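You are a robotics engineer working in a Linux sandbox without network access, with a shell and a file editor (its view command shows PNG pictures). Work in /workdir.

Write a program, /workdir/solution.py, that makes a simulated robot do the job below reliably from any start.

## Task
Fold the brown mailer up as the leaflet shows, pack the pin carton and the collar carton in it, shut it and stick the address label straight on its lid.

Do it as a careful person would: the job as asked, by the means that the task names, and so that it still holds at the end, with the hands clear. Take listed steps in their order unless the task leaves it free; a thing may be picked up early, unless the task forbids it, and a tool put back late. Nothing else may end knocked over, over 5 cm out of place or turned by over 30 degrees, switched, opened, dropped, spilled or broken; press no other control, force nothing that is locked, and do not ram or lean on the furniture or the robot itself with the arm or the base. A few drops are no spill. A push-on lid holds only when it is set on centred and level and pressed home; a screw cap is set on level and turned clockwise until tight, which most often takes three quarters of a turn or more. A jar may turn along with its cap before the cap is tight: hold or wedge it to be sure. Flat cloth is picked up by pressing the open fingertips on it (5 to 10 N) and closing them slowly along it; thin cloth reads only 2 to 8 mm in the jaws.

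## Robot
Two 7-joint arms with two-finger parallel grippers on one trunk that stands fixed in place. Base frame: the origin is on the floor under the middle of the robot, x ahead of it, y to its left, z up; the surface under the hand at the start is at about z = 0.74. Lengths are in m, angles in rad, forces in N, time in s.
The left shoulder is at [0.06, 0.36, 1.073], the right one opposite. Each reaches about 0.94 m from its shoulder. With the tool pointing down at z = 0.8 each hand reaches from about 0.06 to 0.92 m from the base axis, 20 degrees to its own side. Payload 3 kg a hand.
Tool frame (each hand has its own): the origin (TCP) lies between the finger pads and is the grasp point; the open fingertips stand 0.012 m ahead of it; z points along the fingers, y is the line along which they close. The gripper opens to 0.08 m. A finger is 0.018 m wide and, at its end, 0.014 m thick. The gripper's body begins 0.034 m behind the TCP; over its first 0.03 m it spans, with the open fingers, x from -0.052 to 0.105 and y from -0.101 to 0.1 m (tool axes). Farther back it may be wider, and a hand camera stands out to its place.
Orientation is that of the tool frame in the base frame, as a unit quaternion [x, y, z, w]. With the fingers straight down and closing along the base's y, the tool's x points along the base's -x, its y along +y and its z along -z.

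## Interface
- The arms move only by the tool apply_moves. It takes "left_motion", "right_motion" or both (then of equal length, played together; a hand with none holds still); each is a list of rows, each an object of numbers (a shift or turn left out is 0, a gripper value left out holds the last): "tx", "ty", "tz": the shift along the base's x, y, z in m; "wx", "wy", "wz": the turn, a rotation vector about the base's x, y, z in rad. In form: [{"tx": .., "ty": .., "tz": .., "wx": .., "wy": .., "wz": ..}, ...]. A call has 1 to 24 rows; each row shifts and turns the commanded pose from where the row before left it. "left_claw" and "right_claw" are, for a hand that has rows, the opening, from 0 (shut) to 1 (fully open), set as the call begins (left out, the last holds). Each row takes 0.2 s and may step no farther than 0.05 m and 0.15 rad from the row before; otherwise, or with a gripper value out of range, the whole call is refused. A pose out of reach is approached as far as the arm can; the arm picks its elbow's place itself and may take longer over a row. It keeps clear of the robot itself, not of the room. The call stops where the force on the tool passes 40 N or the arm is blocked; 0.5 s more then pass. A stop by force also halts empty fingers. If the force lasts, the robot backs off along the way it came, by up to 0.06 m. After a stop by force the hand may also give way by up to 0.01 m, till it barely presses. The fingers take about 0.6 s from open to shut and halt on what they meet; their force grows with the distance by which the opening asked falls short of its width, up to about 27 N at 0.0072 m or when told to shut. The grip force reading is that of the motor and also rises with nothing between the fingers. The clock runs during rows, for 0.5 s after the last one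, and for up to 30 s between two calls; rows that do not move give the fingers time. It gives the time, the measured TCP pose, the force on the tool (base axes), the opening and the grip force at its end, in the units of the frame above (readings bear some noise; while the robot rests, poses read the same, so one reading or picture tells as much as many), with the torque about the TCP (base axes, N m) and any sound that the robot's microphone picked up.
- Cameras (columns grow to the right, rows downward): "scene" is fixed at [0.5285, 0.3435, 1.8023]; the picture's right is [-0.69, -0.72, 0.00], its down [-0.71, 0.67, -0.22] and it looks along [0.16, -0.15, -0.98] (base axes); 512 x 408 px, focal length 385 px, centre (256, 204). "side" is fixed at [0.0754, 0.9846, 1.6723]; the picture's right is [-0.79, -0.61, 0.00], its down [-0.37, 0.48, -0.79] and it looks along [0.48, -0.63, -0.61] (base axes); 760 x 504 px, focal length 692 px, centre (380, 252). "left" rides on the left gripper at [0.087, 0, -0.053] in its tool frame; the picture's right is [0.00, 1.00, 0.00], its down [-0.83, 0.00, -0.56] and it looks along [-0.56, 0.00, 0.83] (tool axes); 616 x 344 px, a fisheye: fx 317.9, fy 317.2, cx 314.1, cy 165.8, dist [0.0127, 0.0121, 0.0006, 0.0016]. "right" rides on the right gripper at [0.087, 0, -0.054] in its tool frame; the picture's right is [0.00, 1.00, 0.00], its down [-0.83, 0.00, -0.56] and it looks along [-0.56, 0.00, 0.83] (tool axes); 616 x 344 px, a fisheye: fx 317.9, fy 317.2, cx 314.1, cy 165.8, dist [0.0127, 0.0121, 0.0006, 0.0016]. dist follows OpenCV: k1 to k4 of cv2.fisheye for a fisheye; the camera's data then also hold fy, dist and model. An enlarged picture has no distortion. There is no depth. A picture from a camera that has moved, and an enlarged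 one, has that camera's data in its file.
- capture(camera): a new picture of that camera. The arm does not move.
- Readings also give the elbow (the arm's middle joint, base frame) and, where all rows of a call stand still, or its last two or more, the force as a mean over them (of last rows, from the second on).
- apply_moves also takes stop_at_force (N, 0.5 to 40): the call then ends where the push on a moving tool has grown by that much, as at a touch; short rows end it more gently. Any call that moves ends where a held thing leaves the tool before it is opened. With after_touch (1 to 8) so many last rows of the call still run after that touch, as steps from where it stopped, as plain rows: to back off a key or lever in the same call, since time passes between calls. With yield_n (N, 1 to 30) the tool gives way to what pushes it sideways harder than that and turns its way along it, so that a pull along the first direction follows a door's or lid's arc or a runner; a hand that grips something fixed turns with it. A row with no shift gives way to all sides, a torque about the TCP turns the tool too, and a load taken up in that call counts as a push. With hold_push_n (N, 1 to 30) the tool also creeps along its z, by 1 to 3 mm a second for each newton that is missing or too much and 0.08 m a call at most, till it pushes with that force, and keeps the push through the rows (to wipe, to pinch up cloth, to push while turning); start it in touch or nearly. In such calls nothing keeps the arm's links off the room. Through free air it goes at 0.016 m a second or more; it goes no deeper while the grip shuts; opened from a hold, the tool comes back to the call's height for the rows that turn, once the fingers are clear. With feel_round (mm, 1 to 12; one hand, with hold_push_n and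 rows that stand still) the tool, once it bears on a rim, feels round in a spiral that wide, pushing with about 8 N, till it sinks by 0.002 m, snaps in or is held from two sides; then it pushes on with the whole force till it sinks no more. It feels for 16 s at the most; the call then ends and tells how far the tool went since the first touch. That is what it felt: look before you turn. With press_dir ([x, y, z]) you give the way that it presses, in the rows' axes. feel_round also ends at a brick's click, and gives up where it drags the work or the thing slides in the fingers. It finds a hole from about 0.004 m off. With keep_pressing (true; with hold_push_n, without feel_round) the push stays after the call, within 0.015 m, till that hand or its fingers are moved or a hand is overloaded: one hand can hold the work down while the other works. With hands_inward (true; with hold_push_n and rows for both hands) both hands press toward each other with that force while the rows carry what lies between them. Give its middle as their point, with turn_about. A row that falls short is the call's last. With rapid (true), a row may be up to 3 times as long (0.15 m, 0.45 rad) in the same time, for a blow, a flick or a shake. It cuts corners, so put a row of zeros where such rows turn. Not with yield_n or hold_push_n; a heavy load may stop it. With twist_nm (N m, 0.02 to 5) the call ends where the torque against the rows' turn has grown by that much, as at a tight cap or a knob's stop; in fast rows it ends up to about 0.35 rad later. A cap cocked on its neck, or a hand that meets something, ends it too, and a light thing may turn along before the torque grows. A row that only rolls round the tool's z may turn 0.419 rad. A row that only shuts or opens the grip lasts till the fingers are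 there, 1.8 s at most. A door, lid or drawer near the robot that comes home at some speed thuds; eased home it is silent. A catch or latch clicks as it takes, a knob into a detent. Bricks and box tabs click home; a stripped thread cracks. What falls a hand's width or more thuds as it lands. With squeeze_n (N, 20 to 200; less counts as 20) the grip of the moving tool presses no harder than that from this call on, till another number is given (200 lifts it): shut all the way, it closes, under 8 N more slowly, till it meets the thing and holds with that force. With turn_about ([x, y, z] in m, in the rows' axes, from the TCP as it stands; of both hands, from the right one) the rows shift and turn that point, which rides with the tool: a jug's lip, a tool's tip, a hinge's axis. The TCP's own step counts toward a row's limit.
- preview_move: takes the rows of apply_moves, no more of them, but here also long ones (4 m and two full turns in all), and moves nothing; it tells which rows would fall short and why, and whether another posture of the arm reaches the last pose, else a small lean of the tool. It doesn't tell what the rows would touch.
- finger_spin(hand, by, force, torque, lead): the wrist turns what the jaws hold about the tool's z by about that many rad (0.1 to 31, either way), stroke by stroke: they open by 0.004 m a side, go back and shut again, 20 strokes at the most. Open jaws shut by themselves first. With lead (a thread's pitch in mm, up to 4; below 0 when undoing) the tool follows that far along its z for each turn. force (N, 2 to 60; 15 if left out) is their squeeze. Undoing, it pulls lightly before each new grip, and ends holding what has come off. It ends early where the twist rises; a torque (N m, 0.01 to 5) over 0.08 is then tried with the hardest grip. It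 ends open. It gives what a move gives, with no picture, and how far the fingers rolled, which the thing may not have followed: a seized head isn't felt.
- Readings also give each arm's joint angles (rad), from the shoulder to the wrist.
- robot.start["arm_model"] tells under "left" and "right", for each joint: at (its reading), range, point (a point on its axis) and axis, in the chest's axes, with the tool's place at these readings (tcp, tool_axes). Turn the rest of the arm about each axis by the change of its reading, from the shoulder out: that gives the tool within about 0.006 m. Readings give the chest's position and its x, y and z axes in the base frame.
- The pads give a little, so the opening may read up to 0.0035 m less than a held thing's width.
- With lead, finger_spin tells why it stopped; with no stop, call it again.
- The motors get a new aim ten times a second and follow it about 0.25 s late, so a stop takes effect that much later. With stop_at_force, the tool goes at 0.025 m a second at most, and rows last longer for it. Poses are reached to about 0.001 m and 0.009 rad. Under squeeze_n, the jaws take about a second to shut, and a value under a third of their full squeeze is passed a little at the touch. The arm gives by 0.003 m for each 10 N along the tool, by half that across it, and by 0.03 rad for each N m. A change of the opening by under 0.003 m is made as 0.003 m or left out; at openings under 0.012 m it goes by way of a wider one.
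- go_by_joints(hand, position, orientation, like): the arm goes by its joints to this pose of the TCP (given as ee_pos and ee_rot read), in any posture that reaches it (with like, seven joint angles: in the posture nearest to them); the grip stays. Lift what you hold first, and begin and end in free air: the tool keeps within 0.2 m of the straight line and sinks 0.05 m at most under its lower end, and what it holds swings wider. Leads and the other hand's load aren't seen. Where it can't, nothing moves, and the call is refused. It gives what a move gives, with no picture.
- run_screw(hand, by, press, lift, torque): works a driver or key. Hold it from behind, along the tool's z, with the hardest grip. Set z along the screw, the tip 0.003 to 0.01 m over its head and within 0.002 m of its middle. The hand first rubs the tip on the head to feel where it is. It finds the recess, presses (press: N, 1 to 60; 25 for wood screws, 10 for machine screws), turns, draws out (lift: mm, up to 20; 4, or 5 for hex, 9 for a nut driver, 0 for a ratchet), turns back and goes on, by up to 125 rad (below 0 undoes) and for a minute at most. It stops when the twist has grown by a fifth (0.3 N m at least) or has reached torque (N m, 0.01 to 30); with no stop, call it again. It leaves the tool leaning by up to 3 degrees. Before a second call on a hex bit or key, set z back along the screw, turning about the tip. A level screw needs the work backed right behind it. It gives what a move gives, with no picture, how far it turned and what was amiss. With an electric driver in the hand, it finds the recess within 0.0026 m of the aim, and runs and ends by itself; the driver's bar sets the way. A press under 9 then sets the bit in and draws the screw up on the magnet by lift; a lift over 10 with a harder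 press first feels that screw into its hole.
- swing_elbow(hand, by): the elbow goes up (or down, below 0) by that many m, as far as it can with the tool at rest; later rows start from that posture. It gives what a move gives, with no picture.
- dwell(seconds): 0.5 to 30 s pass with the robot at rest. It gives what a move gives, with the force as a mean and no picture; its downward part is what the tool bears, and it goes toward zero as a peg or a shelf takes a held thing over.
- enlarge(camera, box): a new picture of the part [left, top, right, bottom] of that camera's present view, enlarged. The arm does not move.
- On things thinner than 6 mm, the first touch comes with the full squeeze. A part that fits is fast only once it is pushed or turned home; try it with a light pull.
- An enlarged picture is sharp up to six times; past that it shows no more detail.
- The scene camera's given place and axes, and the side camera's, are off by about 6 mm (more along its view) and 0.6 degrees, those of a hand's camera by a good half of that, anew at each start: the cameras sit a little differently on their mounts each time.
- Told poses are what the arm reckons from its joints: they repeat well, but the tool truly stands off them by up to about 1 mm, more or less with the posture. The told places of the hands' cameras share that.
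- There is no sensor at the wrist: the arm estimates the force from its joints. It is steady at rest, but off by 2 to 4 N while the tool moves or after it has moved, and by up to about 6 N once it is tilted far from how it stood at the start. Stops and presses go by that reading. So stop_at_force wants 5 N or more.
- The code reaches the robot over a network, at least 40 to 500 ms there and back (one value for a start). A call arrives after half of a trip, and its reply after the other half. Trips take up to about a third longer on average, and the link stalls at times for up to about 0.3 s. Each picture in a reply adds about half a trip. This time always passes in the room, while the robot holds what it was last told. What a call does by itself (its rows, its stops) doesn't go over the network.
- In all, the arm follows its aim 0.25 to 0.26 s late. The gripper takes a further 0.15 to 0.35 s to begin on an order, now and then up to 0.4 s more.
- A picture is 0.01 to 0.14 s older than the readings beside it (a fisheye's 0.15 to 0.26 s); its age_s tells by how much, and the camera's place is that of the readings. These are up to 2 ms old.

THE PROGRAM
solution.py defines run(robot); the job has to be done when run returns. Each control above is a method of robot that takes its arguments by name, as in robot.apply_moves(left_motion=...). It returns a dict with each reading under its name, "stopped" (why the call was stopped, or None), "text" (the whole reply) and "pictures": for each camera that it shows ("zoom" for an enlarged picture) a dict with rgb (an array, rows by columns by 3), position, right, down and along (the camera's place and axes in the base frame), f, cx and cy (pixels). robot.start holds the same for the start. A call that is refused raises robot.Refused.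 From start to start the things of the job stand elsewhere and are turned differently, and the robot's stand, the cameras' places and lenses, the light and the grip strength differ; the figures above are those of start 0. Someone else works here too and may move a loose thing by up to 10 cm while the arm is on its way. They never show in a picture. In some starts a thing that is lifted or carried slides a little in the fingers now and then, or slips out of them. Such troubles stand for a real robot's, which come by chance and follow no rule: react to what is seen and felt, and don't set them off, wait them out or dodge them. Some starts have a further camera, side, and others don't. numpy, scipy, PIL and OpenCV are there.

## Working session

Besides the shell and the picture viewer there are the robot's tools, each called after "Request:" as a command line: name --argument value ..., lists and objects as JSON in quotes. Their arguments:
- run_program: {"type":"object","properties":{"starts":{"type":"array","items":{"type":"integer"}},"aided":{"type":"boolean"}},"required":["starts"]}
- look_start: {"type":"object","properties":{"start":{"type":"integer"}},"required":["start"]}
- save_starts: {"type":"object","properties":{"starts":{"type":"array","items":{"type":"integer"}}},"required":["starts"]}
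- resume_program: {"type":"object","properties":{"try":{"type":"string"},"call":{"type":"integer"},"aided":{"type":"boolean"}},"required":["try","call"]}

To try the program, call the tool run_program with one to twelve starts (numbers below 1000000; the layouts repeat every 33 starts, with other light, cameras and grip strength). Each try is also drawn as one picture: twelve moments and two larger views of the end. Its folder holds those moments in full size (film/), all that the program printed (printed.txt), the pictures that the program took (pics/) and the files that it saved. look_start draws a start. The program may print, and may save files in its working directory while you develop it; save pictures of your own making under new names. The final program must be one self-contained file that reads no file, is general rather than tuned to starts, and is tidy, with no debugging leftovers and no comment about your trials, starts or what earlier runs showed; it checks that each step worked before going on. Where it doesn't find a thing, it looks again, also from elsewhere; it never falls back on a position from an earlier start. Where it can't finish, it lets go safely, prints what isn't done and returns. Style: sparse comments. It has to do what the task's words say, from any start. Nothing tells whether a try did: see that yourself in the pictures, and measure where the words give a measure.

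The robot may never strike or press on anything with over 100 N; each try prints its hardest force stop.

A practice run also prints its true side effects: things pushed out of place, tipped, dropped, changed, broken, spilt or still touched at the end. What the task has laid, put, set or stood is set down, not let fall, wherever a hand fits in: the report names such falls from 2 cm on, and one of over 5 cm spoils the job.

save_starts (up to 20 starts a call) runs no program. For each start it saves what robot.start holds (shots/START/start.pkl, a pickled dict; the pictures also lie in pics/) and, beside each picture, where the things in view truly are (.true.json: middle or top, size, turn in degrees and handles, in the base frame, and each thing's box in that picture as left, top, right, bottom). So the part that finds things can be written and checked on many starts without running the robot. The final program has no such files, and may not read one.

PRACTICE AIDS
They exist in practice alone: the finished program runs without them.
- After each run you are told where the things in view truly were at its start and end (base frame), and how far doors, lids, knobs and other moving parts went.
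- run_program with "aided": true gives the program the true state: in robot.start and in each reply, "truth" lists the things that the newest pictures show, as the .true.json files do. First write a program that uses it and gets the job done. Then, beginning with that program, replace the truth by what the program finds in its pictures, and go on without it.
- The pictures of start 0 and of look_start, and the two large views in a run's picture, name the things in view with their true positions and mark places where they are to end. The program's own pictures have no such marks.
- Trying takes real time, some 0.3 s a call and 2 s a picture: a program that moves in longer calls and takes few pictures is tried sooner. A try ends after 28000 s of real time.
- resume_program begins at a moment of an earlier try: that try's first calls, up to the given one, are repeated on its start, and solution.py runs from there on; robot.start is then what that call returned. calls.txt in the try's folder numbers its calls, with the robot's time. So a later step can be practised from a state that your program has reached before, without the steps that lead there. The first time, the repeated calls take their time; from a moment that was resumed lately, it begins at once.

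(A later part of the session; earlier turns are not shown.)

```bash
cd /workdir && ls && wc -l src/*.py && cat dev/build.sh && cat src/a_motion.py
```

```text
__pycache__
dev
old
pics
runs
shots
solution.py
src
src_ctx9
start0
  347 src/a_motion.py
   93 src/b_model.py
  304 src/c_sight.py
   82 src/d_plan.py
   82 src/dbg.py
  627 src/e_steps.py
  297 src/f_job.py
   36 src/r.py
 1868 total
cd /workdir; cat src/a_motion.py src/b_model.py src/c_sight.py src/d_plan.py src/e_steps.py src/f_job.py src/dbg.py $1 > solution.py; python3 -m py_compile solution.py; python3 -m pyflakes solution.py 2>/dev/null | head
import itertools
import math

import cv2
import numpy as np
from scipy.optimize import least_squares
from scipy.spatial.transform import Rotation as Rot

HANDS = ("left", "right")
OTHER = {"left": "right", "right": "left"}

TABLE_Z = 740
TRAVEL_Z = 1060

# Points of the hand in the tool frame (mm).
TIP = (0, 0, 12)
TIP_AHEAD = (-9, 0, 12)  # fingertip edge on the side away from the camera
TIP_BEHIND = (9, 0, 12)


class Failed(Exception):
    """The job can't go on."""


class Mishap(Exception):
    """A step went wrong and may be tried again."""


def cos(a):
    return math.cos(math.radians(a))


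def sin(a):
    return math.sin(math.radians(a))


def wrap(a):
    return (a + 180) % 360 - 180


def rot(axis, a):
    return Rot.from_euler(axis, a, degrees=True)


def hand_rot(camera, lean=0.0, towards=None):
    """Fingers down, camera at this bearing, wrist leant towards a bearing (the camera's by default)."""
    towards = camera if towards is None else towards
    tilt = Rot.from_rotvec(math.radians(lean) * np.array([-sin(towards), cos(towards), 0]))
    return tilt * rot("z", camera) * rot("x", 180)


class Frame:
    """A level frame on the table; all lengths in this program are in mm, angles in degrees."""

    def __init__(self, x, y, z, yaw):
        self.origin = np.array([x, y, z], float)
        self.yaw = yaw
        self.rot = rot("z", yaw)

    def point(self, p):
        return self.origin + self.rot.apply(np.asarray(p, float))

    def local(self, p):
        return self.rot.inv().apply(np.asarray(p, float) - self.origin)

    def pose(self, p, q, at=TIP):
        """The tool pose that puts the hand's point `at` on p."""
        q = self.rot * q
        return self.point(p) - q.apply(np.asarray(at, float)), q


WORLD = Frame(0, 0, 0, 0)


class Chain:
    """One arm's joints. It tells from which posture a path keeps clear of their ends."""

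    def __init__(self, start, hand):
        model = start["arm_model"][hand]
        chest, axes = np.array(start["chest position"]), np.array(start["chest axes"])
        self.outward = 1 if hand == "left" else -1
        self.zero, self.range = np.array(model["at"]), np.array(model["range"])
        self.points = chest + np.array(model["point"]) @ axes
        self.axes = np.array(model["axis"]) @ axes
        self.axes /= np.linalg.norm(self.axes, axis=1)[:, None]
        self.tcp, self.tool = chest + np.array(model["tcp"]) @ axes, (np.array(model["tool_axes"]) @ axes).T

    def forward(self, joints):
        turn, shift, points, axes = np.eye(3), np.zeros(3), [], []
        for point, axis, by in zip(self.points, self.axes, joints - self.zero):
            points.append(turn @ point + shift)
            axes.append(turn @ axis)
            step = cv2.Rodrigues(axes[-1] * by)[0]
            turn, shift = step @ turn, step @ (shift - points[-1]) + points[-1]
        return turn @ self.tcp + shift, turn @ self.tool, np.array(points), np.array(axes)

    def forearm(self, joints):
        """Points from the elbow to the last joint."""
        points = self.forward(joints)[2]
        return np.vstack([np.linspace(points[3], points[5], 6), points[6]])

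    def jacobian(self, joints):
        tcp, tool, points, axes = self.forward(joints)
        return tcp, tool, np.vstack([np.cross(axes, tcp - points).T, 0.3 * axes.T])

    def follow(self, joints, poses):
        """The joint angles along a path, each step taken with the least joint motion; None if out of reach."""
        trace = []
        for p, q in poses:
            for _ in range(80):
                tcp, tool, J = self.jacobian(joints)
                error = np.r_[p / 1000 - tcp, 0.3 * cv2.Rodrigues(q.as_matrix() @ tool.T)[0].ravel()]
                size = np.linalg.norm(error)
                if size < 0.002:
                    break
                joints = joints + J.T @ np.linalg.solve(J @ J.T + 1e-4 * np.eye(6), error * min(1, 0.03 / size))
                trace.append(joints)
            else:
                return None
        return np.array(trace or [joints])

    def brought_to(self, joints, p):
        """The pose and the joints once the shoulder and the elbow have brought the tool to this point."""
        for _ in range(20):
            tcp, tool, J = self.jacobian(joints)
            step = np.r_[0.5 * np.linalg.pinv(J[:3, :4], 0.02) @ (p / 1000 - tcp), 0, 0, 0]
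            joints = np.clip(joints + step, self.range[:, 0] + 0.1, self.range[:, 1] - 0.1)
        return (1000 * tcp, Rot.from_matrix(tool)), joints

    def swings(self, pose, wrist):
        """The postures that the arm passes through as its elbow swings with the tool held at this pose."""
        p, q = pose
        reach = p / 1000 - self.points[0]
        seed = np.array([math.atan2(reach[1], reach[0]), 0.3, 0, 2, wrist, 1, -0.8])
        _, tool, _, axes = self.forward(seed)
        roll = (Rot.align_vectors([tool[:, 2]], [q.apply([0, 0, 1])])[0] * q).apply([1, 0, 0]) @ tool
        seed[6] += math.atan2(roll[1], roll[0]) * np.sign(axes[6] @ tool[:, 2])
        first = self.follow(seed, [pose])
        if first is None:
            return
        yield first[-1]
        for sign in (1, -1):
            joints, way = first[-1], sign * np.linalg.svd(self.jacobian(first[-1])[2])[2][-1]
            for _ in range(8):
                free = np.linalg.svd(self.jacobian(joints)[2])[2][-1]
                way = free * np.sign(free @ way)
                trace = self.follow(joints + 0.35 * way, [pose])
                if trace is None:
                    break
                joints = trace[-1]
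                yield joints

    def postures(self, poses, level=False, other_arm=np.zeros((1, 3))):
        """(merit, joints) for the first pose, the roomiest for the whole path first."""
        found = []
        for wrist in (0, -2, 2) if level else (0,):
            for joints in self.swings(poses[0], wrist):
                joints = joints - 2 * np.pi * np.round((joints - self.range.mean(1)) / (2 * np.pi))
                trace = self.follow(joints, poses)
                if trace is None:
                    continue
                points = np.array([self.forearm(j) for j in trace[::-3]])
                gap = np.linalg.norm(points[:, :-1, None] - other_arm, axis=-1).min()
                from_other = np.linalg.norm(points[..., :2] - self.points[0, :2] * [1, -1], axis=-1).min()
                room = min((trace - self.range[:, 0]).min(), (self.range[:, 1] - trace).min(), 4 * from_other - 0.7, 0.5)
                x, y, z = points[:, 0].T
                off_trunk = not level or ((x > 0.06) | (abs(y) > 0.22)).all()
                if room > 0.03 and z.min() > 1 and off_trunk:
                    twist = 0.05 * abs(joints[2]) + (0 if level else 0.1 * np.abs(trace[:, 4]).max())
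                    crowding = np.clip(15 * (0.22 - gap), 0, 0.4) + 15 * max(1.05 - z.min(), 0)
                    found.append((room - twist - crowding, joints))
        return sorted(found, key=lambda f: -f[0])


class Arms:
    def __init__(self, robot):
        self.robot = robot
        self.last = robot.start
        self.chains = {hand: Chain(robot.start, hand) for hand in HANDS}
        self.aim = {}
        self.clicks = 0
        self.laden = set()
        self.pushes = {}
        self.latest = "left"
        self.sync(*HANDS)

    def pose(self, hand):
        return np.array(self.last[hand + "_ee_pos"]) * 1000, Rot.from_quat(self.last[hand + "_ee_rot"])

    def at(self, hand, point=TIP):
        p, q = self.pose(hand)
        return p + q.apply(np.asarray(point, float))

    def joints(self, hand):
        return np.array(self.last[hand + "_joint angles"])

    def force(self, hand):
        return np.array(self.last[hand + "_contact_force"])

    def width(self, hand):
        return self.last[hand + "_grip_width"] * 1000

    def sync(self, *hands):
        for hand in hands:
            self.aim[hand] = self.pose(hand)

    def latest_first(self):
        return self.latest, OTHER[self.latest]

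    def rows(self, paths, speed, spin):
        rows = {hand: [] for hand in paths}
        now = dict(self.aim)
        for i in range(max(map(len, paths.values()))):
            steps = {}
            for hand, path in paths.items():
                p, q = path[min(i, len(path) - 1)]
                steps[hand] = np.r_[(p - now[hand][0]) / 1000, (q * now[hand][1].inv()).as_rotvec()]
                now[hand] = (p, q)
            seconds = max(max(1000 * np.linalg.norm(s[:3]) / speed, math.degrees(np.linalg.norm(s[3:])) / spin)
                          for s in steps.values())
            n = max(1, math.ceil(seconds / 0.2 - 1e-6))
            for hand, s in steps.items():
                rows[hand] += [dict(zip(("tx", "ty", "tz", "wx", "wy", "wz"), map(float, s / n)))] * n
        return rows, now

    def move(self, paths, speed=200, spin=40, rest=0, jaws=None, **options):
        """Runs each hand through its poses. False if the move was stopped."""
        paths = {hand: path if isinstance(path, list) else [path] for hand, path in paths.items()}
        rows, end = self.rows(paths, speed, spin)
        self.latest = next(iter(paths))
        self.pushes = {hand: force for hand, force in self.pushes.items() if hand not in paths}
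        for hand, opening in (jaws or {}).items():
            options[hand + "_claw"] = float(np.clip(opening / 80, 0, 1))
        rows = {hand: r + [{"tx": 0.0}] * rest for hand, r in rows.items()}
        for i in range(0, len(next(iter(rows.values()))), 24):
            chunk = {hand + "_motion": r[i:i + 24] for hand, r in rows.items()}
            self.last = self.robot.apply_moves(**chunk, **options)
            self.clicks += sum(line.startswith("heard") and "click" in line for line in self.last["text"].splitlines())
            if self.last["stopped"] or "out of reach" in self.last["text"]:
                self.sync(*paths)
                return False
        self.aim = end
        return True

    def go(self, hand, path, jaws=None, **options):
        """A move that has to go through. Card that springs out of the jaws ends a call, but does no harm."""
        path = path if isinstance(path, list) else [path]
        for _ in range(4):
            if self.move({hand: path}, jaws=None if jaws is None else {hand: jaws}, **options):
                return
            if "left the tool" not in (self.last["stopped"] or "") or hand in self.laden:
                break
            path = path[np.argmin([np.linalg.norm(p - self.aim[hand][0]) for p, _ in path]):]
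        raise Mishap(f"the {hand} hand was stopped")

    def entry(self, hand, pose):
        """A pose with the fingers down, high over this one and within easy reach."""
        p, q = pose
        shoulder = 1000 * self.chains[hand].points[0][:2]
        out = p[:2] - shoulder
        return (np.r_[shoulder + out * min(1, 690 / np.linalg.norm(out)), TRAVEL_Z],
                Rot.align_vectors([[0, 0, -1]], [q.apply([0, 0, 1])])[0] * q)

    def ready(self, hand, poses, level=False):
        """Goes, high over everything, to a posture that suits these poses; it ends over the first.

        With level, the hand works lying down and goes straight to the first pose, with its wrist either way up.
        """
        p, q = self.aim[hand]
        if p[2] < TRAVEL_Z - (140 if level else 40):
            self.move({hand: (self.entry(hand, (p, q))[0], q)})
        if not level and poses[0][0][2] < TRAVEL_Z - 20:
            poses = [self.entry(hand, poses[0])] + poses
        other_arm = self.chains[OTHER[hand]].forearm(self.joints(OTHER[hand]))
        for _, joints in self.chains[hand].postures(poses, level, other_arm)[:12:2]:
            if self.by_joints(hand, poses[0], joints) or self.in_hops(hand, poses[0], joints):
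                return
        raise Mishap(f"the {hand} arm can't reach its work")

    def by_joints(self, hand, pose, joints):
        try:
            self.last = self.robot.go_by_joints(hand=hand, position=(pose[0] / 1000).tolist(),
                                                orientation=pose[1].as_quat().tolist(), like=joints.tolist())
        except self.robot.Refused:
            return False
        self.sync(hand)
        return True

    def in_hops(self, hand, pose, joints):
        """Changes the posture bit by bit, so that the fingertips keep to a straight line."""
        chain, p, first = self.chains[hand], self.pose(hand)[0], self.joints(hand)
        for t in np.linspace(0, 1, 3 + int(np.abs(joints - first).max() / 0.7))[1:-1]:
            self.by_joints(hand, *chain.brought_to(first + t * (joints - first), p + t * (pose[0] - p)))
        return self.by_joints(hand, pose, joints)

    def reaches(self, hand, poses):
        return bool(self.chains[hand].postures([self.entry(hand, poses[0])] + poses))

    def shifted(self, hand, by):
        p, q = self.aim[hand]
        return p + by, q

    def open(self, hand, opening):
        self.laden.discard(hand)
        if hand in self.pushes:  # the arm is sprung and would dip
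            self.move({hand: self.shifted(hand, [0, 0, 0.35 * self.pushes[hand]])}, speed=40)
        self.move({hand: self.aim[hand]}, rest=4, jaws={hand: opening})
        self.sync(hand)

    def pinch(self, hand):
        for _ in range(2):
            if self.move({hand: self.aim[hand]}, rest=7, jaws={hand: 0}, squeeze_n=20):
                break
        return self.width(hand)

    def wait(self, seconds):
        self.last = self.robot.dwell(seconds=seconds)

    def touch_down(self, hand, depth, level):
        """Sinks until the hand bears on something, which has to be at about this level."""
        self.sync(hand)
        for _ in range(3):
            if self.move({hand: self.shifted(hand, [0, 0, -depth])}, speed=6, stop_at_force=6):
                break
            if "limit" in (self.last["stopped"] or "") and OTHER[hand] in self.pushes:  # a jolt ends the other's push
                self.press(OTHER[hand], self.pushes[OTHER[hand]])
            lowest = min(self.at(hand, edge)[2] for edge in (TIP_AHEAD, TIP_BEHIND))
            if lowest < level + 2.2:
                return
            depth = lowest - level + 5
        raise Mishap(f"the {hand} hand didn't land where it should")

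    def press(self, hand, force):
        self.move({hand: self.aim[hand]}, rest=8, hold_push_n=force, keep_pressing=True, press_dir=[0, 0, -1])
        self.pushes[hand] = force

    def rise(self, hand, by):
        self.sync(hand)
        self.move({hand: self.shifted(hand, [0, 0, by])}, speed=100)
        self.sync(hand)

    def withdraw(self, hand):
        """Lets go of whatever the hand pinches and backs out along its fingers."""
        self.sync(hand)
        if self.aim[hand][0][2] < TRAVEL_Z - 40:
            self.open(hand, max(self.width(hand) + 12, 30))
            self.move({hand: self.shifted(hand, self.aim[hand][1].apply([0, 0, -70]))}, speed=60)
```

```bash
cd /workdir && cat src/b_model.py src/c_sight.py src/d_plan.py
```

```text
# The mailer's frame: x along the front wall, y towards the lid, the origin under the middle of the base.
HALF_X, HALF_Y = 88.2, 51.4
EAR_X, WING_X = 85, 77
FRONT_Y, LID_Y, TUCK_Y, END_Y = 115, 114.5, 214.2, 272
TOP_X, INNER_X, END_X = 151.3, 158.1, 220
HEIGHT = 64.6

CARTONS = {"pin carton": (86, 48, 20), "collar carton": (70, 44, 19)}
LABEL = (56, 76)
FEEDER = (120, 118, 75)
LABEL_TO_FEEDER = 45
LABEL_X = 17


def mirrored(half):
    return half + [(-x, y) for x, y in reversed(half)]


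def slab(outline, low, high):
    return np.array([(x, y, z) for z in (low, high) for x, y in outline], float)


def block(width, depth, low, high):
    return slab(mirrored([(width / 2, -depth / 2), (width / 2, depth / 2)]), low, high)


def make_panels():
    """name: (parent, a point of the crease, the way out from it, outline), all on the flat blank."""
    panels = {
        "base": (None, None, None, mirrored([(HALF_X, -HALF_Y), (HALF_X, HALF_Y)])),
        "front": ("base", (0, -HALF_Y), (0, -1), mirrored([(EAR_X, -HALF_Y), (EAR_X, -FRONT_Y)])),
        "back": ("base", (0, HALF_Y), (0, 1), mirrored([(EAR_X, HALF_Y), (EAR_X, LID_Y)])),
        "lid": ("back", (0, LID_Y), (0, 1), mirrored([(WING_X, LID_Y), (WING_X, TUCK_Y)])),
        "tuck": ("lid", (0, TUCK_Y), (0, 1),
                 mirrored([(72.7, TUCK_Y), (72.7, 251), (70, 261.5), (62.5, 269), (52, END_Y)])),
    }
    ear = [(EAR_X, 54), (133, 54), (133, 96.5), (108, 112), (EAR_X, 113)]
    wing = [(WING_X, 116), (95, 122), (109, 132), (121, 145), (131.5, 160), (131.5, 190), (WING_X, 208.5)]
    for s in (-1, 1):
        def side(points):
            return [(s * x, y) for x, y in points]

        def strip(x0, y0, x1, y1):
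            return side([(x0, -y0), (x1, -y1), (x1, y1), (x0, y0)])

        panels.update({
            ("front ear", s): ("front", (s * EAR_X, 0), (s, 0), side([(x, -y) for x, y in ear])),
            ("back ear", s): ("back", (s * EAR_X, 0), (s, 0), side(ear)),
            ("wing", s): ("lid", (s * WING_X, 0), (s, 0), side(wing)),
            ("outer", s): ("base", (s * HALF_X, 0), (s, 0), strip(HALF_X, 53.5, TOP_X, 53.5)),
            ("top", s): (("outer", s), (s * TOP_X, 0), (s, 0), strip(TOP_X, 50.5, INNER_X, 50.5)),
            ("inner", s): (("top", s), (s * INNER_X, 0), (s, 0), strip(INNER_X, 49, END_X, 46.7)),
        })
    return panels


PANELS = make_panels()


def mailer_pieces(frame, folds):
    """The corners of each panel of the mailer with these fold angles."""
    placed, pieces = {None: (frame.rot.as_matrix(), frame.origin)}, []
    for name, (parent, crease, out, outline) in PANELS.items():
        turn, shift = placed[parent]
        if folds.get(name):
            pivot = np.array([*crease, 1.5])
            fold = cv2.Rodrigues(math.radians(folds[name]) * np.array([out[1], -out[0], 0]))[0]
            turn, shift = turn @ fold, shift + turn @ (pivot - fold @ pivot)
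        placed[name] = turn, shift
        pieces.append(slab(outline, 0, 3) @ turn.T + shift)
    return pieces


class Mailer(Frame):
    """The mailer's frame with its fold angles."""

    def __init__(self, x, y, yaw, folds):
        super().__init__(x, y, TABLE_Z, yaw)
        self.folds, self.pieces = folds, mailer_pieces(self, folds)

    def height(self, panel):
        return self.pieces[list(PANELS).index(panel)][:, 2].max() - TABLE_Z


def feeder_pieces(label):
    return [label.point(block(*LABEL, 0, 0)), label.point(block(*FEEDER[:2], 0, 0) + [0, LABEL_TO_FEEDER, 0])]


def carton_pieces(name, frame):
    length, width, height = CARTONS[name]
    return [frame.point(block(length, width, 0, height))]


CAMERAS = ("scene",) + HANDS
MAP_STEP = 3
MAP_CORNER = np.array([230, -620])
MAP = MAP_CORNER + MAP_STEP * np.stack(np.mgrid[:310, :530], -1)


def cells(points):
    """The map's (rows, columns) under these points."""
    index = np.round((np.asarray(points)[..., :2] - MAP_CORNER) / MAP_STEP).astype(int)
    return tuple(np.moveaxis(np.clip(index, 0, np.array(MAP.shape[:2]) - 1), -1, 0))


def grown(mask, by):
    size = 2 * round(abs(by)) + 1
    change = cv2.dilate if by > 0 else cv2.erode
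    return change(mask.astype(np.uint8), cv2.getStructuringElement(cv2.MORPH_ELLIPSE, (size, size))) > 0


def filled(loops, shape):
    mask = np.zeros(shape, np.uint8)
    for loop in loops:
        cv2.fillPoly(mask, [np.round(np.clip(loop, -9000, 9000) * 16).astype(np.int32)], 1, shift=4)
    return mask > 0


def on_map(pieces):
    hulls = [cv2.convexHull(piece[:, :2].astype(np.float32))[:, 0] for piece in pieces]
    return filled([(hull - MAP_CORNER)[:, ::-1] / MAP_STEP for hull in hulls], MAP.shape[:2])


def sample(image, pixels, beyond=0):
    return cv2.remap(image.astype(np.float32), pixels.astype(np.float32), None, cv2.INTER_LINEAR,
                     borderMode=cv2.BORDER_CONSTANT, borderValue=beyond)


class View:
    """A picture, sorted by colour, and its camera. `mount` is that camera's error, as a shift and a turn."""

    def __init__(self, picture, mount):
        self.mount = mount
        self.position = 1000 * np.array(picture["position"])
        self.axes = np.array([picture[k] for k in ("right", "down", "along")])
        self.focal = np.array([picture["f"], picture.get("fy", picture["f"])])
        self.centre = np.array([picture["cx"], picture["cy"]]) - 0.5
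        self.fisheye = picture["dist"] if picture.get("model") == "fisheye" else None
        self.shape = picture["rgb"].shape[:2]
        r, g, b = cv2.split(cv2.GaussianBlur(picture["rgb"].astype(np.float32), (0, 0), 0.8))
        red, yellow = (r - g) / (r + g + b + 30), (g - b) / (r + g + b + 30)
        table = (red < -0.1) & (yellow > 0.02)
        table = table if table.any() else ~table
        yellow -= 0.8 * np.clip(np.median(yellow[table]) - 0.07, -0.03, 0.03)
        self.grey = (r + g + b) / 3
        self.green = (red < -0.06) & (yellow > 0.01)
        self.brown = (red > 0.012) & (yellow > 0.056)
        self.blue = (red < -0.04) & (yellow < -0.02)
        self.dark = ~self.green & (g < 1.1 * np.median(g[table]))
        bright = (b > min(1.6 * np.median(b[table]), 190)) & ~self.green
        loops = cv2.findContours(bright.astype(np.uint8), cv2.RETR_EXTERNAL, cv2.CHAIN_APPROX_SIMPLE)[0]
        self.white = filled([loop[:, 0] for loop in loops], self.shape)
        ground = self.green | self.brown
        # For each kind of thing: a value that rises across its edge, its own pixels and those around it.
        self.kinds = {"card": (2 * g - r - b, self.brown, self.green),
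                      "carton": (abs(r - g) + g - b, ~ground, ground),
                      "label": (-b, self.white, ~self.white)}

    def rays(self, points):
        turn = cv2.Rodrigues(np.radians(self.mount[3:]))[0]
        return ((points - self.position) @ self.axes.T - self.mount[:3]) @ turn

    def project(self, points):
        rays = self.rays(points)
        if self.fisheye is None:
            return rays[..., :2] / np.maximum(rays[..., 2:], 1) * self.focal + self.centre
        off = np.linalg.norm(rays[..., :2], axis=-1, keepdims=True) + 1e-9
        angle = np.minimum(np.arctan2(off, rays[..., 2:]), 1.5)
        angle = angle * np.polyval([*self.fisheye[::-1], 1], angle ** 2)
        return rays[..., :2] / off * angle * self.focal + self.centre

    def mapped(self, image, z=TABLE_Z, beyond=0):
        return sample(image, self.project(np.dstack([MAP, np.full(MAP.shape[:2], z)])), beyond)

    def cast(self, pieces, z):
        """The pieces as this camera sees them against a level plane."""
        return [self.position + (p - self.position) * (z - self.position[2]) / (p[:, 2:] - self.position[2])
                for p in pieces]

    def outline(self, pieces, step=5):
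        """Points along each convex piece's outline, as weights of the corners, and the mask of the whole."""
        corners, first, loops = np.vstack(pieces), 0, []
        unit = np.eye(len(corners))
        for piece in pieces:
            rays = self.rays(piece)
            if rays[:, 2].min() > 10:
                hull = first + cv2.convexHull((rays[:, :2] / rays[:, 2:]).astype(np.float32), returnPoints=False)[:, 0]
                loops.append([(unit[i] + (unit[j] - unit[i]) * t, unit[j] - unit[i])
                              for i, j in zip(hull, np.roll(hull, -1))
                              for t in np.linspace(0, 1, 1 + int(np.linalg.norm(corners[j] - corners[i]) / step + 0.9))[:-1]])
            first += len(piece)
        mask = filled([self.project(np.array([w for w, _ in loop]) @ corners) for loop in loops if loop], self.shape)
        pairs = [(w, way) for loop in loops for w, way in loop if w.max() < 1]
        return np.array(pairs).reshape(-1, 2, len(corners)), mask

    def edges(self, pieces, kind, reach):
        """Where the thing's edges are seen within reach of its outline: weights, pixels and normals (mm a pixel)."""
        pairs, mask = self.outline(pieces)
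        if not len(pairs):
            return pairs[:, 0], np.zeros((0, 2)), np.zeros((0, 2))
        points, ways = np.moveaxis(pairs @ np.vstack(pieces), 1, 0)
        pixels = self.project(points)
        normals = (self.project(points + 0.01 * ways) - pixels)[:, ::-1] * [1, -1]
        normals /= np.linalg.norm(normals, axis=1, keepdims=True) + 1e-12
        scale = np.linalg.norm(points - self.position, axis=1, keepdims=True) / self.focal[0]
        offsets = np.linspace(-1, 1, 49) * np.maximum(reach / scale, 2)

        def along(image, further):
            return sample(image, pixels[:, None] + (offsets + further)[..., None] * normals[:, None])

        rising, own, around = self.kinds[kind]
        gap = np.maximum(2.5, 3 / scale)
        strength = (along(rising, 1) - along(rising, -1)) * (along(own, -gap) > 0.5) * (along(around, gap) > 0.5)
        best = strength.argmax(1)
        keep = (strength.max(1) > 6) & (best % 48 > 0) & (along(mask, 1.5 + gap / 2)[:, 24:].max(1) < 0.5)
        found = pixels + offsets[np.arange(len(best)), best][:, None] * normals
        return pairs[keep, 0], found[keep], (normals * scale)[keep]

    def misfit(self, pieces):
        """The area, in mm2, of card that lies outside the mailer's model and of table that shows inside it."""
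        mask = self.outline(pieces)[1]
        scale = np.linalg.norm(pieces[0].mean(0) - self.position) / self.focal[0]
        parts = cv2.connectedComponents(self.brown.astype(np.uint8))[1]
        card = np.isin(parts, parts[mask & self.brown])
        wrong = (card & ~grown(mask, 1 + 4 / scale)) | (self.green & grown(mask, -1 - 4 / scale))
        return grown(grown(wrong, -2 / scale), 2 / scale).sum() * scale ** 2


def fit(views, kind, shape, guess, spread, reaches=(14, 8, 4, 3)):
    """Lays the outline of shape(values) on the edges seen. Gives the values and the length that agrees."""
    values = np.array(guess, float)
    for reach in reaches:
        edges = [view.edges(shape(values), kind, reach) for view in views]

        def errors(trial):
            corners = np.vstack(shape(trial))
            return np.concatenate([((view.project(weights @ corners) - found) * normals).sum(1)
                                   for view, (weights, found, normals) in zip(views, edges)]
                                  + [(trial - guess) / spread])

        values = least_squares(errors, values, bounds=(guess - 3.5 * spread, guess + 3.5 * spread), loss="cauchy",
                               f_scale=reach / 4, x_scale=spread, max_nfev=12).x
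    return values, 5 * (np.abs(errors(values)[:-len(values)]) < 1.5).sum()


def search(view, z, yaws, stencil, place, radius, own, around, allowed=1):
    """The best (score, x, y, yaw) within radius of a place; stencil(frame) gives the thing's mask and its rim's."""
    best = (0, *place, 0)
    allowed = allowed * (np.linalg.norm(MAP - place, axis=2) < radius)
    layers = view.mapped(own, z), view.mapped(around, z)
    for yaw in yaws:
        masks = stencil(Frame(*place, TABLE_Z, yaw))
        left, top, width, height = cv2.boundingRect((masks[0] | masks[1]).astype(np.uint8))
        row, column = np.clip(np.subtract(cells(place), (top, left)), 0, (height - 1, width - 1)).tolist()
        score = allowed
        for layer, mask in zip(layers, masks):
            kernel = mask[top:top + height, left:left + width].astype(np.float32)
            score = score * cv2.filter2D(layer, -1, kernel / max(kernel.sum(), 1), anchor=(column, row),
                                         borderType=cv2.BORDER_CONSTANT)
        cell = np.unravel_index(score.argmax(), score.shape)
        best = max(best, (score[cell], *(place + MAP[cell] - MAP[top + row, left + column]), yaw))
    return best


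def frame_at(values, z=TABLE_Z):
    return Frame(values[0], values[1], z, values[2])


def spot_mailer(view, folds, near=None):
    """(score, x, y, yaw), roughly."""
    def stencil(frame):
        inside = on_map(view.cast(mailer_pieces(frame, folds), TABLE_Z))
        return inside, grown(inside, 8) & ~inside

    if near is None:
        return search(view, TABLE_Z, range(-180, 180, 4), stencil, np.array([650, 50]), 500, view.brown, ~view.brown)
    yaws = near.yaw + np.arange(-36, 37, 4)
    return search(view, TABLE_Z, yaws, stencil, near.origin[:2], 160, view.brown, ~view.brown)


def measure_mailer(views, folds, near):
    """The mailer as it is seen, with about these folds, and the area that it leaves unexplained."""
    def mailer(values):
        return Mailer(*values[:3], dict(zip(folds, values[3:])))

    _, *place = max(spot_mailer(view, folds, near) for view in views)
    spread = np.array([50, 50, 20] + [1 if name[0] in ("outer", "top") else 3 for name in folds])
    values, length = fit(views, "card", lambda v: mailer(v).pieces, place + list(folds.values()), spread,
                         (24, 14, 8, 4, 3))
    box = mailer(values)
    return box, np.mean([view.misfit(box.pieces) for view in views]) if length > 300 else math.inf


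def spot_carton(view, name, near=None, radius=160):
    """The carton's frame, or None."""
    def stencil(frame):
        inside = on_map(view.cast(carton_pieces(name, frame), z))
        return inside, grown(inside, 6) & ~grown(inside, 3)

    z = TABLE_Z + 10
    ground = view.green | view.brown
    blue = cv2.blur(view.mapped(view.blue, z), (21, 21)) > 0.03
    place, radius = (np.array([650, 400]), 600) if near is None else (near.origin[:2], radius)
    score, *values = search(view, z, range(0, 180, 10), stencil, place, radius, ~ground, ground,
                            blue == (name == "collar carton"))
    if score > 0.75:
        values, length = fit([view], "carton", lambda v: carton_pieces(name, frame_at(v)), values,
                             np.array([20, 20, 20]), (10, 6, 3))
        if length > 110:
            return frame_at(values)
    return None


def has_slid(before, after, pose):
    """Compares two pictures of the print on a carton that was pinched at this pose."""
    patch = before.project(pose[0] + pose[1].apply(block(40, 32, 2, 2) + [8, 0, 0]))
    (left, top), (right, bottom) = patch.min(0).astype(int), patch.max(0).astype(int)
    scores = cv2.matchTemplate(after.grey, before.grey[top:bottom, left:right], cv2.TM_CCOEFF_NORMED)
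    _, score, _, found = cv2.minMaxLoc(scores)
    note(f"slid? {score:.2f} {found[0] - left} {found[1] - top}")
    return score < 0.6 or math.dist(found, (left, top)) > 8


def carton_inside(view, name, box, x):
    length, width, height = CARTONS[name]
    top = view.outline([box.point(block(width - 16, length - 30, height + 2, height + 3) + [x, 0, 0])])[1]
    note(f"inside {(~view.green & ~view.brown)[top].mean():.2f}")
    return (~view.green & ~view.brown)[top].mean() > 0.6


def spot_label(view, near=None):
    """The frame of the label on its feeder, with y from the free end to the feeder, or None."""
    def stencil(frame):
        label, feeder = (on_map([piece]) for piece in feeder_pieces(frame))
        return label, feeder & ~grown(label, 1)

    z = TABLE_Z + FEEDER[2]
    place, radius = (np.array([650, -200]), 420) if near is None else (near.origin[:2], 160)
    score, *values = search(view, z, range(-180, 180, 8), stencil, place, radius, view.white, view.dark)
    if score > 0.65:
        values, length = fit([view], "label", lambda v: [frame_at(v, z).point(block(*LABEL, 0, 0))], values,
                             np.array([20, 20, 20]), (8, 5, 3))
        if length > 110:
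            return frame_at(values, z)
    return None


def label_in_hand(views, pinch, depth, pitch):
    """The label's (x, y, yaw, slope) in a pinch at this frame, this far from its middle; None if it isn't seen."""
    def shape(values):
        corners = block(*LABEL, 0, 0) + [values[0], values[1] + depth, 0]
        return [pinch.point((rot("x", -values[3]) * rot("z", values[2])).apply(corners))]

    values, agreed = fit(views, "label", shape, (0, 0, 0, pitch + 4), np.array([5, 3, 8, 4]), (14, 8, 5, 3))
    note(f"label in hand {values} {agreed}")
    return values if agreed > 120 else None


def label_on_lid(views, box):
    """The label's (x, y, yaw) on the shut mailer, or None."""
    def shape(values):
        return [box.point(frame_at(values, HEIGHT).point(block(*LABEL, 0, 0)))]

    values, agreed = fit(views, "label", shape, (LABEL_X, 0, 0), np.array([20, 20, 20]), (20, 10, 5, 3))
    return values if agreed > 200 else None


class Eyes:
    def __init__(self, robot):
        self.robot = robot
        self.mounts = np.zeros((len(CAMERAS), 6))
        self.scene = self.view("scene")

    def view(self, camera):
        return View(self.robot.capture(camera=camera)["pictures"][camera], self.mounts[CAMERAS.index(camera)])

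    def close_up(self, point, radius):
        """The scene camera's picture, enlarged about this point."""
        height, width = self.scene.shape
        half = radius * self.scene.focal[0] / np.linalg.norm(point - self.scene.position)
        middle = np.clip(self.scene.project(point), 20, (width - 20, height - 20))
        box = np.clip(np.r_[middle - half, middle + half], 0, (width, height) * 2)
        picture = self.robot.enlarge(camera="scene", box=box.astype(int).tolist())["pictures"]["zoom"]
        return View(picture, self.scene.mount)

    def calibrate(self, views, blank):
        """Takes the cameras' errors from their views of the flat blank, and gives its frame."""
        def shape(values):
            self.mounts[:] = values[3:].reshape(-1, 6)
            return mailer_pieces(frame_at(values), {})

        guess = np.r_[blank.origin[:2], blank.yaw, np.zeros(self.mounts.size)]
        spread = np.r_[50, 50, 20, [6, 6, 10, 0.6, 0.6, 0.6], [3, 3, 3, 0.35, 0.35, 0.35] * 2]
        values, length = fit(views, "card", shape, guess, spread, (24, 14, 8, 4, 3))
        return frame_at(values) if length > 1500 else None


def rectangle(x0, x1, y0, y1):
    return np.array([(x0, y0, 0), (x1, y0, 0), (x1, y1, 0), (x0, y1, 0)], float)


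def rim(pieces, step=15):
    """Points along the outlines of these pieces, seen from above."""
    points = []
    for piece in pieces:
        hull = cv2.convexHull(piece[:, :2].astype(np.float32))[:, 0]
        for a, b in zip(hull, np.roll(hull, -1, 0)):
            points += list(np.linspace(a, b, 2 + int(np.linalg.norm(b - a) / step))[:-1])
    return np.array(points) @ [1, 1j]


def placed(points, places):
    """Points (as complex numbers) of a frame at each of these (x, y, yaw)."""
    places = np.asarray(places, float)
    return (places[..., :2] @ [1, 1j])[..., None] + np.exp(1j * np.radians(places[..., 2:])) * points


def place_of(frame):
    return np.r_[frame.origin[:2], frame.yaw]


FLAT_BLANK = mailer_pieces(WORLD, {})
HAND_RIM = rim([rectangle(-36, 36, -104, 104), rectangle(-58, 108, -30, 30)])

# What the mailer and the hands take up while the long walls are raised, and after that.
FIRST_ROOM = rim(FLAT_BLANK + [rectangle(-105, 105, -255, 0)])
SECOND_ROOM = rim([rectangle(-285, 285, -165, 140), rectangle(-316, 316, -80, 65), rectangle(-360, 360, -78, -42)])


class Table:
    """The table's front edge, and how far each spot is from the things that have to stay where they are."""

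    def __init__(self, views, loose, fixed):
        green = np.max([view.mapped(view.green) for view in views], 0) > 0.5
        parts, sizes = cv2.connectedComponentsWithStats(grown(green, -2).astype(np.uint8))[1:3]
        top = grown(parts == 1 + sizes[1:, cv2.CC_STAT_AREA].argmax(), 2)
        self.edge = np.percentile(MAP[top.argmax(0), 0, 0][top.any(0)], 25)
        taken = ~top & ~grown(on_map(loose), 5) & (MAP[..., 0] > self.edge + 20)
        taken = (grown(grown(taken, -4), 4) | on_map(fixed)).astype(np.uint8)
        self.room = MAP_STEP * (cv2.distanceTransform(1 - taken, cv2.DIST_L2, 5)
                                - cv2.distanceTransform(taken, cv2.DIST_L2, 5))

    def clearance(self, points, places):
        spots = placed(points, places)
        return self.room[cells(np.stack([spots.real, spots.imag], -1))].min(-1)

    def work_place(self, room, yaw, xs, y):
        """The frame, as near as may be to the first of xs and to y, at which this much room is free."""
        places = np.array([(x, side, yaw) for x in xs for side in np.arange(-60, 330, 10)])
        cost = (np.hypot(places[:, 0] - xs[0], places[:, 1] - y)
                + np.maximum(20 - self.clearance(room, places), 0) ** 2)
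        return frame_at(places[cost.argmin()])

    def free_spot(self, beyond, others):
        """A place for a carton, to the left of this y and clear of the other cartons."""
        places = np.array([(x, y, 180) for x in self.edge + np.arange(75, 320, 15) for y in beyond + np.arange(0, 150, 25)])
        near = np.min([np.linalg.norm(places[:, :2] - other.origin[:2], axis=1) for other in others], 0)
        cost = (np.hypot(places[:, 0] - 480, 2 * (places[:, 1] - beyond)) + np.maximum(130 - near, 0) ** 2
                + np.maximum(20 - self.clearance(rim([rectangle(-50, 50, -60, 60)]), places), 0) ** 2)
        return frame_at(places[cost.argmin()])

    def route(self, pieces, pivot, start, goal):
        """Places along a way from start to goal: over to a roomy spot, round about the pivot, and on."""
        def line(a, b):
            length = np.linalg.norm((np.subtract(b, a)) * [1, 1, 3])
            return np.linspace(a, b, 2 + int(length / 12))[1:]

        points, first, last = rim(pieces) - 1j * pivot, start.point([0, pivot, 0])[:2], goal.point([0, pivot, 0])[:2]
        spots = [first, last] + [(x, y) for x in self.edge + np.arange(130, 300, 20) for y in range(-100, 400, 25)]
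        turn = wrap(goal.yaw - start.yaw)
        ways = [np.vstack([[(*first, start.yaw)], line((*first, start.yaw), (*spot, start.yaw)),
                           line((*spot, start.yaw), (*spot, yaw)), line((*spot, yaw), (*last, yaw))])
                for spot in spots if spot[0] > self.edge + 75
                for yaw in {start.yaw + turn, start.yaw + turn - 360 * np.sign(turn) * (abs(turn) > 120)}]
        way = min(ways, key=lambda w: len(w) + (np.maximum(20 - self.clearance(points, w), 0) ** 2).sum() / 40)
        origins = placed(np.array([-1j * pivot]), way)[:, 0]
        return np.c_[origins.real, origins.imag, way[:, 2]]
```

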